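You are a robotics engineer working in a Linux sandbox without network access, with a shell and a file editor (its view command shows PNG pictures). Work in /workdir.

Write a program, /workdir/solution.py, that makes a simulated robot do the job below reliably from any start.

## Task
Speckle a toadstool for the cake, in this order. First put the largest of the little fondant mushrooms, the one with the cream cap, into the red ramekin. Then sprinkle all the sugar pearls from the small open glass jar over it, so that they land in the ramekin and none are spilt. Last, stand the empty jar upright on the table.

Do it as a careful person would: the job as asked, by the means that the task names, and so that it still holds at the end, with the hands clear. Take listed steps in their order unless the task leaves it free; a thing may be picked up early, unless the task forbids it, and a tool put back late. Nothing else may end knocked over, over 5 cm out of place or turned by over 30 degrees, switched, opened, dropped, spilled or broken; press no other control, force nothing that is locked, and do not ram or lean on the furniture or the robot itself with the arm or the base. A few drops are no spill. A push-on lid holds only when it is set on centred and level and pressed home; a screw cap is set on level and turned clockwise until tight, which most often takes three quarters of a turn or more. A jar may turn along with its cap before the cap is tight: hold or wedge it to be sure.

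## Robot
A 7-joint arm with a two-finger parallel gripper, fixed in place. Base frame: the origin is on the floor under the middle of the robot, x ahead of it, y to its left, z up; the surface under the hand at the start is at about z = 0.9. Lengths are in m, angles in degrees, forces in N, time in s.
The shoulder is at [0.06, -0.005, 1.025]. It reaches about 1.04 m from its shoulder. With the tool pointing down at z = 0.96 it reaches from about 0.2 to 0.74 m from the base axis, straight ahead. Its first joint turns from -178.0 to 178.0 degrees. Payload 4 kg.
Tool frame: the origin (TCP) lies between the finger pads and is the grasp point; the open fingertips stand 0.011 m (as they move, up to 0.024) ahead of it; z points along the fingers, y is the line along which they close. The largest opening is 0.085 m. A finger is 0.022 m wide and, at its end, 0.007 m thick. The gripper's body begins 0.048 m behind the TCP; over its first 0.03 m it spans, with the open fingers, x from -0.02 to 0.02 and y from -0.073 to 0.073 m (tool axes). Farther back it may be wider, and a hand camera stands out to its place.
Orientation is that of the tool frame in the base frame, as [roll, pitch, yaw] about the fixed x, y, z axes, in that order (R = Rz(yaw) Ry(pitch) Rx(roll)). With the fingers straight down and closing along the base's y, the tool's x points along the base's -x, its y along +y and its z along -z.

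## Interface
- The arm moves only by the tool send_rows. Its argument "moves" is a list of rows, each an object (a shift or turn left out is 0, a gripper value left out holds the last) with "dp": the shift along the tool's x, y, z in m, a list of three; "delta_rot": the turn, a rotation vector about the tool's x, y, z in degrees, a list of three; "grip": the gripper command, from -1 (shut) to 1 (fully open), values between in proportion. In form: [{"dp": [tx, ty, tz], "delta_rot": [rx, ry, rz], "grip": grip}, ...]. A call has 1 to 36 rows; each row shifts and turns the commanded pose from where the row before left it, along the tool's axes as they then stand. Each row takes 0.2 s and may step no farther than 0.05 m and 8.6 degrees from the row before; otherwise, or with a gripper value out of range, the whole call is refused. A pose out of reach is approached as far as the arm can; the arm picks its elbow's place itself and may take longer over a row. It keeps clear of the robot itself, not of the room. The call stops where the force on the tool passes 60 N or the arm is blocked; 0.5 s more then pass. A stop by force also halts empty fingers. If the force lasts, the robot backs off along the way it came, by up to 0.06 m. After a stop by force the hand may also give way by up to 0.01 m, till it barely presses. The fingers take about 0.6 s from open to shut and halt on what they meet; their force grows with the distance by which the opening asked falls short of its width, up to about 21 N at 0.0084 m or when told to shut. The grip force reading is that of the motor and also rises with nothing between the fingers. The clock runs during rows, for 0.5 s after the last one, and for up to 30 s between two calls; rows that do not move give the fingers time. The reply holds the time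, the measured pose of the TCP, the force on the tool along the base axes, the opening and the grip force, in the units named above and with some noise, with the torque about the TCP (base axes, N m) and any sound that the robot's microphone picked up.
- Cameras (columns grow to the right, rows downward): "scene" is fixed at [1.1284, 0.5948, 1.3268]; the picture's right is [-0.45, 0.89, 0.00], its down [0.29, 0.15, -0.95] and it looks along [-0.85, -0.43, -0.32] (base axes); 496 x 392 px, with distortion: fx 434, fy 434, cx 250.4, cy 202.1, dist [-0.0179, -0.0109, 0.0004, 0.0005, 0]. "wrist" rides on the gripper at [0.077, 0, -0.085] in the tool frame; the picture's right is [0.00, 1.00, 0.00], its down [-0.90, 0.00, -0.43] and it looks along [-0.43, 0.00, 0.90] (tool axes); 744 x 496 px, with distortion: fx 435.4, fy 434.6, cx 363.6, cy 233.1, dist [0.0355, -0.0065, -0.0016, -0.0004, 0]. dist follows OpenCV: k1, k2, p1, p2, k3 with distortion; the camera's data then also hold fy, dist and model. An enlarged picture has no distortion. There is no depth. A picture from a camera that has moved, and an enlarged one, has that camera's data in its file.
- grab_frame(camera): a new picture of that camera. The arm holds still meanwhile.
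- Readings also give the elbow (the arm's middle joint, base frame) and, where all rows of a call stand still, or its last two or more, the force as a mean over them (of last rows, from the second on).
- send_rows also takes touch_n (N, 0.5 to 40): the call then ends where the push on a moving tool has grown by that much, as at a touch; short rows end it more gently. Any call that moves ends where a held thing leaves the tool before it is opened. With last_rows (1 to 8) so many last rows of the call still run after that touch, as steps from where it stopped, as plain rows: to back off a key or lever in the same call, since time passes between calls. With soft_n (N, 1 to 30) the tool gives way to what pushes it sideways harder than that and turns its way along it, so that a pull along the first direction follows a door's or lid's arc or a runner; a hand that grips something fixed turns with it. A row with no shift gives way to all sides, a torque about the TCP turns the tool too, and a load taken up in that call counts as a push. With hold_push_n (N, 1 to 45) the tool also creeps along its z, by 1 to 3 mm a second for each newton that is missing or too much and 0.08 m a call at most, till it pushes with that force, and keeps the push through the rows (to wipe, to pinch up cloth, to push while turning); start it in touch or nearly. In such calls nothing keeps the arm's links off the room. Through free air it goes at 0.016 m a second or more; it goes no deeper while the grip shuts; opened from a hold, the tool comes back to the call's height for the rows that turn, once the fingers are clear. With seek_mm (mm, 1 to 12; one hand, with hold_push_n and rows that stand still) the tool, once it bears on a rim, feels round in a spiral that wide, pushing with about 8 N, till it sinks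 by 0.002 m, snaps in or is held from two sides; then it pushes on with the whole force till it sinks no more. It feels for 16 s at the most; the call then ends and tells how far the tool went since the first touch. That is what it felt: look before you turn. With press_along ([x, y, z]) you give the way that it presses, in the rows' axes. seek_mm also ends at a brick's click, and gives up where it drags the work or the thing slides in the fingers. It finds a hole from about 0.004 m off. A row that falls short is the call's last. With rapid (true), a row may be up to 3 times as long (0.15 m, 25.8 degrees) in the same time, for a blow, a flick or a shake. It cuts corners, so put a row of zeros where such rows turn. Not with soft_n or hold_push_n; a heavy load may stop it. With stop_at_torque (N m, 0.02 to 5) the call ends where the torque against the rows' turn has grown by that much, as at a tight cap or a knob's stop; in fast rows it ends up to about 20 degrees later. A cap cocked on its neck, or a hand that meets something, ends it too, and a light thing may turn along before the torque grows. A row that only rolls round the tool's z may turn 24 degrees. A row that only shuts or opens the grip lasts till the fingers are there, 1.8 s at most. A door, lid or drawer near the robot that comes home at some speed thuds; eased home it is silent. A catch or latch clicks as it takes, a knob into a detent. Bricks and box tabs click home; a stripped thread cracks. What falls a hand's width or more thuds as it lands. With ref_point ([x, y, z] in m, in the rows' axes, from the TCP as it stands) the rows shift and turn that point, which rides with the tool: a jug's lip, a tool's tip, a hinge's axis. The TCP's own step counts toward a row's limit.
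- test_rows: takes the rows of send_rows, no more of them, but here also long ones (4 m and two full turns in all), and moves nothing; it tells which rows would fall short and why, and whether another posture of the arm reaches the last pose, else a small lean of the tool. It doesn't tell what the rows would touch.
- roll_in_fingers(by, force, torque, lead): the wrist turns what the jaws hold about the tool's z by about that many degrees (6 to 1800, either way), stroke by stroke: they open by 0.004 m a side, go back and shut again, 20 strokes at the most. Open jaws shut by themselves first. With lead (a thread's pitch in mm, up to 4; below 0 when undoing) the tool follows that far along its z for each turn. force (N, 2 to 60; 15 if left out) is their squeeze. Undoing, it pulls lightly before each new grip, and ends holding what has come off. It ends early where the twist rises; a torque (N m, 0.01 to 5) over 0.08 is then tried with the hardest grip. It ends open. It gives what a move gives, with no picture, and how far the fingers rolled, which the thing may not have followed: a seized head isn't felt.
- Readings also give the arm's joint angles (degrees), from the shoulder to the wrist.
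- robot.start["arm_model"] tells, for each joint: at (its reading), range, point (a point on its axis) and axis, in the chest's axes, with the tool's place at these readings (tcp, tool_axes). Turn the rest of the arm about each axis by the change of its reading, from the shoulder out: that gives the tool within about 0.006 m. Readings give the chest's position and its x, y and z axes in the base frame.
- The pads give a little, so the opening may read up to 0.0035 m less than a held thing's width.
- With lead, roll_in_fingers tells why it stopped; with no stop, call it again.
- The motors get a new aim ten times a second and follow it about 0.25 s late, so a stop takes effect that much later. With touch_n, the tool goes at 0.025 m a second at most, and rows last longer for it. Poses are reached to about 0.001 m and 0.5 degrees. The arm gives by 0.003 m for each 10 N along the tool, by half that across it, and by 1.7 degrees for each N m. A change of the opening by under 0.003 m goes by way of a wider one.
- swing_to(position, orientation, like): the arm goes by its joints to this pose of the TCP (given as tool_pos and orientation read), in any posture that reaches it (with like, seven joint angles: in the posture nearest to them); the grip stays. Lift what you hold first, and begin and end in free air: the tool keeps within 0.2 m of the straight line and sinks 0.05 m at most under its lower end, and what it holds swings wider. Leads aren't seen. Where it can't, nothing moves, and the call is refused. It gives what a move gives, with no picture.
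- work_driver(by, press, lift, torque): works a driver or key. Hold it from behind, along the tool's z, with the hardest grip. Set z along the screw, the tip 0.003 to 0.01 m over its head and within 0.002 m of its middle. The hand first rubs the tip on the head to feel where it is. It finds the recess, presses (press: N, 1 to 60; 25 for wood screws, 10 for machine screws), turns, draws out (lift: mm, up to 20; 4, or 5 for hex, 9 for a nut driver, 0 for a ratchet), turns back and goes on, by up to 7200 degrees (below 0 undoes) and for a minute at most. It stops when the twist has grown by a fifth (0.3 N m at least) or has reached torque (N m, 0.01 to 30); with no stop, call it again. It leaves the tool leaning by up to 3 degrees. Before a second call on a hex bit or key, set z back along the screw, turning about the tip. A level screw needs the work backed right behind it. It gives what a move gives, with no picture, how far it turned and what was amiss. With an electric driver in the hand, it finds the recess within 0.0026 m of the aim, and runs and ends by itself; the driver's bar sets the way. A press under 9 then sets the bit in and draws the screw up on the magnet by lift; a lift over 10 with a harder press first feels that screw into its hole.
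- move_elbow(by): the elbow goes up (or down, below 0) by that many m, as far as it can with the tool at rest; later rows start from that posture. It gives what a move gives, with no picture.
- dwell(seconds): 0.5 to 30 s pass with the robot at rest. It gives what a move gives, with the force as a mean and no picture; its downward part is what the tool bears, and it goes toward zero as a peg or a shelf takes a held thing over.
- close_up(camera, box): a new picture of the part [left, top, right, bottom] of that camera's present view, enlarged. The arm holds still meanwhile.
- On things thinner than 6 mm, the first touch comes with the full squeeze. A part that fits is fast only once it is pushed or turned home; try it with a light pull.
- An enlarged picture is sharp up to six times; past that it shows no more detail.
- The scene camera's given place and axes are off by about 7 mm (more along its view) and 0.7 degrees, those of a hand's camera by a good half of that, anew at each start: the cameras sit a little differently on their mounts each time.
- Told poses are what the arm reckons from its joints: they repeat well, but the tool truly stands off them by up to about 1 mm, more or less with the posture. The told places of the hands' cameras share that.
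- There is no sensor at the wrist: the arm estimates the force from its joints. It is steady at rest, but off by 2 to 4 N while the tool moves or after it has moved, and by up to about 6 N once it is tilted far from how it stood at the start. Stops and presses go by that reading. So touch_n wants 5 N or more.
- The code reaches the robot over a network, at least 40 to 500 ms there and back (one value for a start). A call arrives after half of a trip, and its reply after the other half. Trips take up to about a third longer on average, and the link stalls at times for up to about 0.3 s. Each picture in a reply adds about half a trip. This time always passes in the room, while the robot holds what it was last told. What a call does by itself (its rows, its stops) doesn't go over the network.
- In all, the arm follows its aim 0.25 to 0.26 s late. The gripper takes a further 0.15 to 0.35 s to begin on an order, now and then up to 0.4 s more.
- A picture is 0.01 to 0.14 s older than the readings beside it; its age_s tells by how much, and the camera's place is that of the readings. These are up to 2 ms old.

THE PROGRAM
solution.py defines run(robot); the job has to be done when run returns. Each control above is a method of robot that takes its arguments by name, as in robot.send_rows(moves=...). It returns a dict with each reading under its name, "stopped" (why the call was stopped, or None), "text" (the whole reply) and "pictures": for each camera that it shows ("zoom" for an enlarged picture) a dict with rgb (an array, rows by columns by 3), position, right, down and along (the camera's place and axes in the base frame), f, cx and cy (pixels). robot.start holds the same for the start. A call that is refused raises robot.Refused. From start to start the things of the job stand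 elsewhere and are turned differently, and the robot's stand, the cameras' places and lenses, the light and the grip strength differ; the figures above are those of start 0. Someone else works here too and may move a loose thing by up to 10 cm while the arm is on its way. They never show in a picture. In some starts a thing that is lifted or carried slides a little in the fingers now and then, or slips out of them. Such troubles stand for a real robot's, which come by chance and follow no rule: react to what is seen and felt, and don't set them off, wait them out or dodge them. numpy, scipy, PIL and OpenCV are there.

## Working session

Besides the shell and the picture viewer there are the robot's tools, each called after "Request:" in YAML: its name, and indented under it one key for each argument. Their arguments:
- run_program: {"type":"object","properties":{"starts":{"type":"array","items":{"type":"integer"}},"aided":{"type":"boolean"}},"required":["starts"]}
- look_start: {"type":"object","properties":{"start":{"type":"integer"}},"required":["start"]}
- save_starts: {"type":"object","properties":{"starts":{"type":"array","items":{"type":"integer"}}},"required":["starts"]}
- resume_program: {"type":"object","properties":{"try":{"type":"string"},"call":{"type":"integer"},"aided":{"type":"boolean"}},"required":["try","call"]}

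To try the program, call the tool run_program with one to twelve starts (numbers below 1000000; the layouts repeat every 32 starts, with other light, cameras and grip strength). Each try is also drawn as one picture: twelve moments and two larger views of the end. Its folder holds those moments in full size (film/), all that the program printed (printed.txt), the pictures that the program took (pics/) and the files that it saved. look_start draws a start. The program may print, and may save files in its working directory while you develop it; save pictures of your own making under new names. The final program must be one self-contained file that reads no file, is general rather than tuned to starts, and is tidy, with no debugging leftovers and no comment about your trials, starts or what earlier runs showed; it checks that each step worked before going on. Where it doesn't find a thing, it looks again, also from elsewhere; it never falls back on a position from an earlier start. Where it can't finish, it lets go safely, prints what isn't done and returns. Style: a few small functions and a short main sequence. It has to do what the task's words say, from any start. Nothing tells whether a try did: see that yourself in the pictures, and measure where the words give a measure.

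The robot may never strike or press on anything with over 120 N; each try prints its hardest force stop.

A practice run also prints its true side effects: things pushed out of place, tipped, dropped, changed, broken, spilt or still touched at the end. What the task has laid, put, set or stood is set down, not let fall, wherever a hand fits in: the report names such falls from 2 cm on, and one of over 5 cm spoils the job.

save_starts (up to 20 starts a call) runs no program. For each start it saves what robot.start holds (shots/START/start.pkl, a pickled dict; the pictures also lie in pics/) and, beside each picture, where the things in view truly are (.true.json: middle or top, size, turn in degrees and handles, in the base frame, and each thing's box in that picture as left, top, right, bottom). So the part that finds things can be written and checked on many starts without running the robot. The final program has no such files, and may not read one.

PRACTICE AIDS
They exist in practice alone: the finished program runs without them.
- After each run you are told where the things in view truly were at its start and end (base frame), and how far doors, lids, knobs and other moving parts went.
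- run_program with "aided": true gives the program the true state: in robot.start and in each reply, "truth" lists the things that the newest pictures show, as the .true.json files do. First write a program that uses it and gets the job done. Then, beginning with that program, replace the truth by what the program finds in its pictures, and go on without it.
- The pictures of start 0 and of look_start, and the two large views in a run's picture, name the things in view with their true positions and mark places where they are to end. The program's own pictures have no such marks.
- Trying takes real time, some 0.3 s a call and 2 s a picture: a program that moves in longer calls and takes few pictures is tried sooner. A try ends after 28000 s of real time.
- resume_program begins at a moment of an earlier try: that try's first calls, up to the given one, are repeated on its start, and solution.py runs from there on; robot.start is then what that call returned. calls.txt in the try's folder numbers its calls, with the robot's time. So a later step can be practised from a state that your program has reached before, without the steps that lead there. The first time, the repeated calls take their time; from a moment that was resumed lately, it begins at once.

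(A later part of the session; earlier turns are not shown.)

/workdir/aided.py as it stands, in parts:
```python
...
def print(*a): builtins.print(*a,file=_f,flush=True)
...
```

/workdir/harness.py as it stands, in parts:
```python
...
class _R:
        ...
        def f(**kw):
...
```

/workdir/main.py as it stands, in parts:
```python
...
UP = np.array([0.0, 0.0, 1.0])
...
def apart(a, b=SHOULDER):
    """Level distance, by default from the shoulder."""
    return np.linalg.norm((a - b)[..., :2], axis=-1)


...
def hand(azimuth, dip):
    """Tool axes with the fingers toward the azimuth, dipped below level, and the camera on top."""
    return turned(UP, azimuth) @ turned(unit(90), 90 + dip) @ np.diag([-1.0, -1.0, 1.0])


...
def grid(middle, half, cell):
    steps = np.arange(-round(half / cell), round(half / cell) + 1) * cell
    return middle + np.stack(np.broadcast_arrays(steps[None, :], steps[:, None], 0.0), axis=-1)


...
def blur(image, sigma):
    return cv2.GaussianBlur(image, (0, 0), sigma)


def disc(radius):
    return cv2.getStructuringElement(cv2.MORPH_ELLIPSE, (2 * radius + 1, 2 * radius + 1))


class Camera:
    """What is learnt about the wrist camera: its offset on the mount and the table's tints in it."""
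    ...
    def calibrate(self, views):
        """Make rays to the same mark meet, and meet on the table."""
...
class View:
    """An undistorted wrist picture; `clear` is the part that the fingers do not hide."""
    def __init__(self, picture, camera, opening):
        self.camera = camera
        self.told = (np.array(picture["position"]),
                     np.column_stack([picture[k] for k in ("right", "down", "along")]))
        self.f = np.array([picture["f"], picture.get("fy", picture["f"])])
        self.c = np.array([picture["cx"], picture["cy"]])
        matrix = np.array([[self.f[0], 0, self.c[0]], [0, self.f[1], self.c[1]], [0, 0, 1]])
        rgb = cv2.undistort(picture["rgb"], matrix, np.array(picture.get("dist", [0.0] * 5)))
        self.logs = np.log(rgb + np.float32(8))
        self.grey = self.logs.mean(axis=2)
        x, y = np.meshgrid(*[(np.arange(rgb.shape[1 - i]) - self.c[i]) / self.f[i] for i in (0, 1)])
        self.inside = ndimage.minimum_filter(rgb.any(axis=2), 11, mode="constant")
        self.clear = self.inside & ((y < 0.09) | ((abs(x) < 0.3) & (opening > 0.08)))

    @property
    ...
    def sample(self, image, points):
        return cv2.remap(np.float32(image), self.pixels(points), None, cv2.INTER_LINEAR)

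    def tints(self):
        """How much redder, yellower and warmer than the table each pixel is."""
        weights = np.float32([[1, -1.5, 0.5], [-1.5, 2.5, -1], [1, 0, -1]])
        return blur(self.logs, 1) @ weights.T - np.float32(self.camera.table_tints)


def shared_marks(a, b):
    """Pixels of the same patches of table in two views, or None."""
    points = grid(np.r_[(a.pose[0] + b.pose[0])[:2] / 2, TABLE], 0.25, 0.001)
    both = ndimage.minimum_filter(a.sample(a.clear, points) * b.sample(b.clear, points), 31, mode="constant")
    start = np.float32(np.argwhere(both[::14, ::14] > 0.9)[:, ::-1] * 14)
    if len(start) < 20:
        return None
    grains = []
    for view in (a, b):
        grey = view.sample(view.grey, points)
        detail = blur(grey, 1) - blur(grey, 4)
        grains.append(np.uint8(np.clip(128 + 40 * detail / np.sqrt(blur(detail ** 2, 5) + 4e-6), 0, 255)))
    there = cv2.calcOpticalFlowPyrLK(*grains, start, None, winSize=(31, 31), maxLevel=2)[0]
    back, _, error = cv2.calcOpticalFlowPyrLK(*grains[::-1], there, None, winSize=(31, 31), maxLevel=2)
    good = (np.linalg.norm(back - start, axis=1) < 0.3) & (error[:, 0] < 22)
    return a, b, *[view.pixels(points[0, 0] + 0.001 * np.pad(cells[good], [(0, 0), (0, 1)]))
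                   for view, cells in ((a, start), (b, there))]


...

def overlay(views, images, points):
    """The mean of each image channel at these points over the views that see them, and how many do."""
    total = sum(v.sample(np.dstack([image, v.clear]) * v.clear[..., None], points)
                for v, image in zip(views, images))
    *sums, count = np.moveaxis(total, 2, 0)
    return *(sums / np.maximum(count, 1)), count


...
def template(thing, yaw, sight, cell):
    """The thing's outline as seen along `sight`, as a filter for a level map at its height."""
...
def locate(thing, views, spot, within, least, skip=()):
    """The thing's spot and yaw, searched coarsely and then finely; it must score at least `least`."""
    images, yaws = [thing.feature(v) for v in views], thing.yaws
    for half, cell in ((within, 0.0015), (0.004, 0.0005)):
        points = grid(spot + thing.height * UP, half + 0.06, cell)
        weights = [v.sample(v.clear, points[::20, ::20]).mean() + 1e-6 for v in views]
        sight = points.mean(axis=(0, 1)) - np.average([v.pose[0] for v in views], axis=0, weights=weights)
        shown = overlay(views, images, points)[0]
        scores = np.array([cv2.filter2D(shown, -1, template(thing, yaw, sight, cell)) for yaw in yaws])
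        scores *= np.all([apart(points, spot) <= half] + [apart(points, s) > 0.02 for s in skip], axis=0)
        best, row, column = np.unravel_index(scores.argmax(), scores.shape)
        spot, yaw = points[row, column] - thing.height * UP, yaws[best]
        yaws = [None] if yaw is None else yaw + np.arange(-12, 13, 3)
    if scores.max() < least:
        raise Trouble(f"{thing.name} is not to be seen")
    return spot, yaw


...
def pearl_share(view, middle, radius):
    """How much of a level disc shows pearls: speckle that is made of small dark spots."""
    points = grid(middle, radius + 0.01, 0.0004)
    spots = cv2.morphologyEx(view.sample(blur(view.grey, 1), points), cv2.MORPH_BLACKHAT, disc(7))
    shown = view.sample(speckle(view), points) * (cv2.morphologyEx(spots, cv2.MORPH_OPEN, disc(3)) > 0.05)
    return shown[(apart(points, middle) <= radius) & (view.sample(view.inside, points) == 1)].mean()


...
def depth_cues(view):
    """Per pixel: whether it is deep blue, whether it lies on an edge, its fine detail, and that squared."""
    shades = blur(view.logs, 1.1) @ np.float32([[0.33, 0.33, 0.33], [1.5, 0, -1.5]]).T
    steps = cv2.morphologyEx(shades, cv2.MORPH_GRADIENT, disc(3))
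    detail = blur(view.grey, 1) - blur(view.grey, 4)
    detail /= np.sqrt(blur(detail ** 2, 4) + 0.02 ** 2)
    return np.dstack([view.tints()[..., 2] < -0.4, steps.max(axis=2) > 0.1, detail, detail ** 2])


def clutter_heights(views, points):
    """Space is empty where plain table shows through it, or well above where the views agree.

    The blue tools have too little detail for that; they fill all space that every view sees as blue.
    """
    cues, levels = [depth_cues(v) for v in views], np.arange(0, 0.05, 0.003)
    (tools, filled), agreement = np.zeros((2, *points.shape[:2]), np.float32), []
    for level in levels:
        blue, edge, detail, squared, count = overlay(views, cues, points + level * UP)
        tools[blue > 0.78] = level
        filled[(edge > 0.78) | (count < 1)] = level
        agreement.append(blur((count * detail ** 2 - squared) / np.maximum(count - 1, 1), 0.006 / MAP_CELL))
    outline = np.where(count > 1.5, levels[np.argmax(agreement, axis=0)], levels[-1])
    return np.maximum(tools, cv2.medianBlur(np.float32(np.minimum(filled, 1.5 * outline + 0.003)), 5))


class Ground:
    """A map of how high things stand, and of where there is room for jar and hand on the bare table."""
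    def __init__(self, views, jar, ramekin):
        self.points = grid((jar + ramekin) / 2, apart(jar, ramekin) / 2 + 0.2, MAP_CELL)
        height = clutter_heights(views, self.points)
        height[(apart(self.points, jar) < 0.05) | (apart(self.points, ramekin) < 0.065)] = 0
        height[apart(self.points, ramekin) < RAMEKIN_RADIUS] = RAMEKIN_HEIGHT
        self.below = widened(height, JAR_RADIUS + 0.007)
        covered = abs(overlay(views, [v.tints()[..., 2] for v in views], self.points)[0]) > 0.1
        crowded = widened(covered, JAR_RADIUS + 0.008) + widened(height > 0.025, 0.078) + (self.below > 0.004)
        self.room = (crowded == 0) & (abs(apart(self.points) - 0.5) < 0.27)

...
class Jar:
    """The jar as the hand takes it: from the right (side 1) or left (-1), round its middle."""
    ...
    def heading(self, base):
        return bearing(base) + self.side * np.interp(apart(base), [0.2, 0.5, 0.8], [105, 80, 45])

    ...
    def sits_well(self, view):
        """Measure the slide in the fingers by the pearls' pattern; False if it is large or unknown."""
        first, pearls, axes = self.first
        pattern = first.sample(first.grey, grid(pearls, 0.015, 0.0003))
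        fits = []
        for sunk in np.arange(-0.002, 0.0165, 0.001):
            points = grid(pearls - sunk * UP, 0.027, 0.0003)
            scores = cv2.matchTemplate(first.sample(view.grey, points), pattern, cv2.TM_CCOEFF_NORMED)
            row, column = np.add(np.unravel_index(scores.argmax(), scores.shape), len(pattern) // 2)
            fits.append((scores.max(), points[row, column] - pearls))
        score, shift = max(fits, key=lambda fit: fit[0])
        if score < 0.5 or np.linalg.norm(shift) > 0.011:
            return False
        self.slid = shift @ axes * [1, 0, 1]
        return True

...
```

```bash
cd /workdir && python - <<'EOF'
s=open('main.py').read()
def rep(a,b):
    global s
    assert s.count(a)==1,(s.count(a),a)
    s=s.replace(a,b)
rep('''        rgb = cv2.undistort(picture["rgb"], matrix, np.array(picture.get("dist", [0.0] * 5)))
        self.logs = np.log(rgb + np.float32(8))
        self.grey = self.logs.mean(axis=2)
        x, y = np.meshgrid(*[(np.arange(rgb.shape[1 - i]) - self.c[i]) / self.f[i] for i in (0, 1)])
        self.inside = ndimage.minimum_filter(rgb.any(axis=2), 11, mode="constant")
        self.clear = self.inside & ((y < 0.09) | ((abs(x) < 0.3) & (opening > 0.08)))
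''','''        self.rgb = cv2.undistort(picture["rgb"], matrix, np.array(picture.get("dist", [0.0] * 5)))
        x, y = np.meshgrid(*[(np.arange(self.rgb.shape[1 - i]) - self.c[i]) / self.f[i] for i in (0, 1)])
        self.inside = ndimage.minimum_filter(self.rgb.any(axis=2), 11, mode="constant")
        self.clear = self.inside & ((y < 0.09) | ((abs(x) < 0.3) & (opening > 0.08)))

    def logs(self):
        return np.log(self.rgb + np.float32(8))

    def grey(self):
        return sum(cv2.split(self.logs())) / 3
''')
s=s.replace('self.logs, 1)','self.logs(), 1)').replace('view.logs,','view.logs(),').replace('view.grey,','view.grey(),').replace('first.grey,','first.grey(),')
rep('''def disc(radius):''','''def band(image, fine, coarse):
    """The detail between two sizes."""
    return blur(image, fine) - blur(image, coarse)


def peak(scores):
    """The highest score, and its row and column."""
    return scores.max(), np.unravel_index(scores.argmax(), scores.shape)


def disc(radius):''')
rep('''        grey = view.sample(view.grey(), points)
        detail = blur(grey, 1) - blur(grey, 4)
''','''        detail = band(view.sample(view.grey(), points), 1, 4)
''')
rep('np.gradient(blur(view.grey(), 0.6 * per_mm) - blur(view.grey(), 2 * per_mm))','np.gradient(band(view.grey(), 0.6 * per_mm, 2 * per_mm))')
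rep('detail = blur(view.grey(), 1) - blur(view.grey(), 4)','detail = band(view.grey(), 1, 4)')
rep('''def overlay(views, images, points):
    """The mean of each image channel at these points over the views that see them, and how many do."""
    total = sum(v.sample(np.dstack([image, v.clear]) * v.clear[..., None], points)
                for v, image in zip(views, images))
    *sums, count = np.moveaxis(total, 2, 0)
    return *(sums / np.maximum(count, 1)), count
''','''def overlay(views, feature, points, levels=(0,)):
    """At each level over the points: the feature's channels, averaged over the views that see it, and how many do."""
    totals = [0] * len(levels)
    for view in views:
        image = np.float32(np.dstack([feature(view), view.clear]) * view.clear[..., None])
        for i, level in enumerate(levels):
            totals[i] += view.sample(image, points + level * UP)
    for total in totals:
        *sums, count = np.moveaxis(total, 2, 0)
        yield *(sums / np.maximum(count, 1)), count
''')
rep('''    images, yaws = [thing.feature(v) for v in views], thing.yaws
''','''    yaws = thing.yaws
''')
rep('''        shown = overlay(views, images, points)[0]
        scores = np.array([cv2.filter2D(shown, -1, template(thing, yaw, sight, cell)) for yaw in yaws])
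        scores *= np.all([apart(points, spot) <= half] + [apart(points, s) > 0.02 for s in skip], axis=0)
        best, row, column = np.unravel_index(scores.argmax(), scores.shape)
        spot, yaw = points[row, column] - thing.height * UP, yaws[best]
        yaws = [None] if yaw is None else yaw + np.arange(-12, 13, 3)
    if scores.max() < least:
''','''        shown, _ = next(overlay(views, thing.feature, points))
        allowed = np.all([apart(points, spot) <= half] + [apart(points, s) > 0.02 for s in skip], axis=0)
        fits = [(*peak(cv2.filter2D(shown, -1, template(thing, yaw, sight, cell)) * allowed), yaw) for yaw in yaws]
        score, place, yaw = max(fits, key=lambda fit: fit[0])
        spot = points[place] - thing.height * UP
        yaws = [None] if yaw is None else yaw + np.arange(-12, 13, 3)
    if score < least:
''')
rep('''    cues, levels = [depth_cues(v) for v in views], np.arange(0, 0.05, 0.003)
''','''    levels = np.arange(0, 0.05, 0.003)
''')
rep('''    for level in levels:
        blue, edge, detail, squared, count = overlay(views, cues, points + level * UP)
''','''    for level, (blue, edge, detail, squared, count) in zip(levels, overlay(views, depth_cues, points, levels)):
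''')
rep('''        covered = abs(overlay(views, [v.tints()[..., 2] for v in views], self.points)[0]) > 0.1
''','''        covered = abs(next(overlay(views, lambda view: view.tints()[..., 2], self.points))[0]) > 0.1
''')
rep('''        fits = []
        for sunk in np.arange(-0.002, 0.0165, 0.001):
            points = grid(pearls - sunk * UP, 0.027, 0.0003)
            scores = cv2.matchTemplate(first.sample(view.grey(), points), pattern, cv2.TM_CCOEFF_NORMED)
            row, column = np.add(np.unravel_index(scores.argmax(), scores.shape), len(pattern) // 2)
            fits.append((scores.max(), points[row, column] - pearls))
''','''        grey, fits = view.grey(), []
        for sunk in np.arange(-0.002, 0.0165, 0.001):
            points = grid(pearls - sunk * UP, 0.027, 0.0003)
            score, corner = peak(cv2.matchTemplate(first.sample(grey, points), pattern, cv2.TM_CCOEFF_NORMED))
            fits.append((score, points[tuple(np.add(corner, len(pattern) // 2))] - pearls))
''')
open('main.py','w').write(s)
EOF
grep -n "grey\|logs\|overlay(" main.py; awk 'length>120' main.py; python mem.py; grep -n "scores\|grey\|logs" harness.py off.py; cat mk.sh
```

```text
142:    def logs(self):
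145:    def grey(self):
146:        return sum(cv2.split(self.logs())) / 3
167:        return blur(self.logs(), 1) @ weights.T - np.float32(self.camera.table_tints)
179:        detail = band(view.sample(view.grey(), points), 1, 4)
197:def overlay(views, feature, points, levels=(0,)):
224:    gy, gx = np.gradient(band(view.grey(), 0.6 * per_mm, 2 * per_mm))
268:        shown, _ = next(overlay(views, thing.feature, points))
281:    gy, gx = np.gradient(blur(view.grey(), 1.2))
296:    spots = cv2.morphologyEx(view.sample(blur(view.grey(), 1), points), cv2.MORPH_BLACKHAT, disc(7))
309:    shades = blur(view.logs(), 1.1) @ np.float32([[0.33, 0.33, 0.33], [1.5, 0, -1.5]]).T
311:    detail = band(view.grey(), 1, 4)
323:    for level, (blue, edge, detail, squared, count) in zip(levels, overlay(views, depth_cues, points, levels)):
340:        covered = abs(next(overlay(views, lambda view: view.tints()[..., 2], self.points))[0]) > 0.1
657:        pattern = first.sample(first.grey(), grid(pearls, 0.015, 0.0003))
658:        grey, fits = view.grey(), []
661:            score, corner = peak(cv2.matchTemplate(first.sample(grey, points), pattern, cv2.TM_CCOEFF_NORMED))
imports                  now    91 MB  peak    90 MB  cpu 0.5
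12 views                 now   127 MB  peak   127 MB  cpu 0.7
calibrate                now   128 MB  peak   163 MB  cpu 2.6
[-0.00105  0.00341 -0.00507  0.00908 -0.00342 -0.0068 ]
(array([0.544 , 0.2645, 0.9   ]), None)
ramekin                  now   158 MB  peak   221 MB  cpu 3.5
(array([ 0.5085, -0.042 ,  0.9   ]), np.int64(30))
mushroom                 now   130 MB  peak   224 MB  cpu 4.9
12+17 views              now   167 MB  peak   224 MB  cpu 5.5
[0.544  0.2645 0.9   ] [ 0.247 -0.03   0.9  ]
both                     now   165 MB  peak   258 MB  cpu 7.9
ground                   now   186 MB  peak   258 MB  cpu 13.3
4273.8843 15764
route                    now   195 MB  peak   258 MB  cpu 13.3
47 [20.91130271  1.04868711 43.15799997]
harness.py:51:_SHOW={'locate':lambda L,r:f"{L['thing'].name} n{len(L['views'])} score {L['scores'].max():.2f} {np.round(L['spot'],4)} yaw {L['yaw']}"+_err(L),
harness.py:55: 'standing_jar':lambda L,r:f"{np.round(r,3)} {L['scores'].max():.2f}",
off.py:14:    return np.round(L['spot'],4),L['yaw'],round(float(L['scores'].max()),2)
off.py:27:            rgb=np.exp(w.sample(w.logs,P))-8; c=w.sample(cream(w),P); T=w.sample(w.tints(),P)
cd /workdir; (cat main.py; echo; echo "TEST='$*'.split()"; cat harness.py) > solution.py
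```

```bash
cd /workdir && sed -i "s/L\['scores'\].max():.2f} {np.round(L\['spot'\]/L['score']:.2f} {np.round(L['spot']/" harness.py && sed -i "s/L\['scores'\].max()),2)/L['score']),2)/" off.py && cat > eq.py <<'EOF'
import json,glob,cv2,numpy as np,types
import main as N, main_v4 as O
def load(M,f,cam,op=0.085):
    j=json.load(open(f[:-4]+'.json')); j['rgb']=cv2.imread(f)[...,::-1].copy(); return M.View(j,cam,op)
for d in ['runs/070_start1057','runs/070_start1066','runs/070_start1064']:
    fs=sorted(glob.glob(d+'/pics/*_wrist.png'))[1:]
    res=[]
    for M in (O,N):
        cam=M.Camera(); v=[load(M,f,cam) for f in fs[:12]]; cam.calibrate(v)
        r=M.locate(M.RAMEKIN,v,*M.WORK_AREA,.25)[0]; m,y=M.locate(M.MUSHROOM,v,*M.WORK_AREA,.4); j=M.locate(M.PEARLS,v,*M.WORK_AREA,.5,[r])[0]
        g=M.Ground(v,j,r)
        out=[cam.mount.round(6),r,m,y,j,g.below.sum(),g.room.sum()]
        # the first picture with the jar in the hand is the one nearest to it
        eyes=[np.array(json.load(open(f[:-4]+'.json'))['position']) for f in fs]
        k=[i for i,e in enumerate(eyes) if M.apart(e,j)<0.05 and e[2]<1.08][0]
        jar=M.Jar(None,1); first=load(M,fs[k],cam,.058); jar.first=first,j+M.PEARL_LEVEL*M.UP,M.hand(jar.heading(j),30)
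        for f in fs[k+1:k+4]: out+= [jar.sits_well(load(M,f,cam,.058)),jar.slid.round(5)]
        out.append(M.pearl_share(load(M,fs[-1],cam),r+0.015*M.UP,0.03))
        res.append(np.hstack(out))
    print(d,abs(res[0]-res[1]).max(),res[1][-13:].round(4))
EOF
python eq.py; cat mo.py; ls runs/070_start1056/film
```

```text
runs/070_start1057 0.0 [ 1.000e+00  0.000e+00  0.000e+00  0.000e+00  1.000e+00  0.000e+00
  0.000e+00  0.000e+00  1.000e+00  6.000e-04  0.000e+00 -1.000e-03
  3.913e-01]
runs/070_start1066 0.0 [1.     0.     0.     0.     1.     0.     0.     0.     1.     0.
 0.     0.     0.4097]
runs/070_start1064 0.0 [1.     0.     0.     0.     1.     0.     0.     0.     1.     0.
 0.     0.     0.4886]
import sys,cv2,numpy as np
# mo.py out cols width files...
out,cols,w=sys.argv[1],int(sys.argv[2]),int(sys.argv[3]); fs=sys.argv[4:]
ims=[]
for f in fs:
    a=cv2.imread(f); h=int(w*2/3)
    s=min(w/a.shape[1],h/a.shape[0]); a=cv2.resize(a,None,fx=s,fy=s,interpolation=cv2.INTER_AREA if s<1 else cv2.INTER_CUBIC)
    b=np.zeros((h,w,3),np.uint8); b[:a.shape[0],:a.shape[1]]=a[:h,:w]
    cv2.putText(b,'/'.join(f.split('/')[-3::2]).replace('.png',''),(3,14),0,0.45,(0,255,255),1); ims.append(b)
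while len(ims)%cols: ims.append(ims[0]*0)
cv2.imwrite(out,np.vstack([np.hstack(ims[i:i+cols]) for i in range(0,len(ims),cols)]))
00_0s.png
01_18s.png
02_35s.png
03_51s.png
04_69s.png
05_85s.png
06_103s.png
07_124s.png
08_149s.png
09_181s.png
10_216s.png
11_260s.png
```

```bash
cd /workdir && python mo.py m.png 4 480 $(for d in runs/070_*; do [ $d != runs/070_start1067 ] && ls $d/pics/*_wrist.png | tail -1; done); cp main.py solution.py; cp main.py main_v5.py; md5sum main.py solution.py
```

```text
a1671b0090e942a6b2ed36281b2eecaf  main.py
a1671b0090e942a6b2ed36281b2eecaf  solution.py
```

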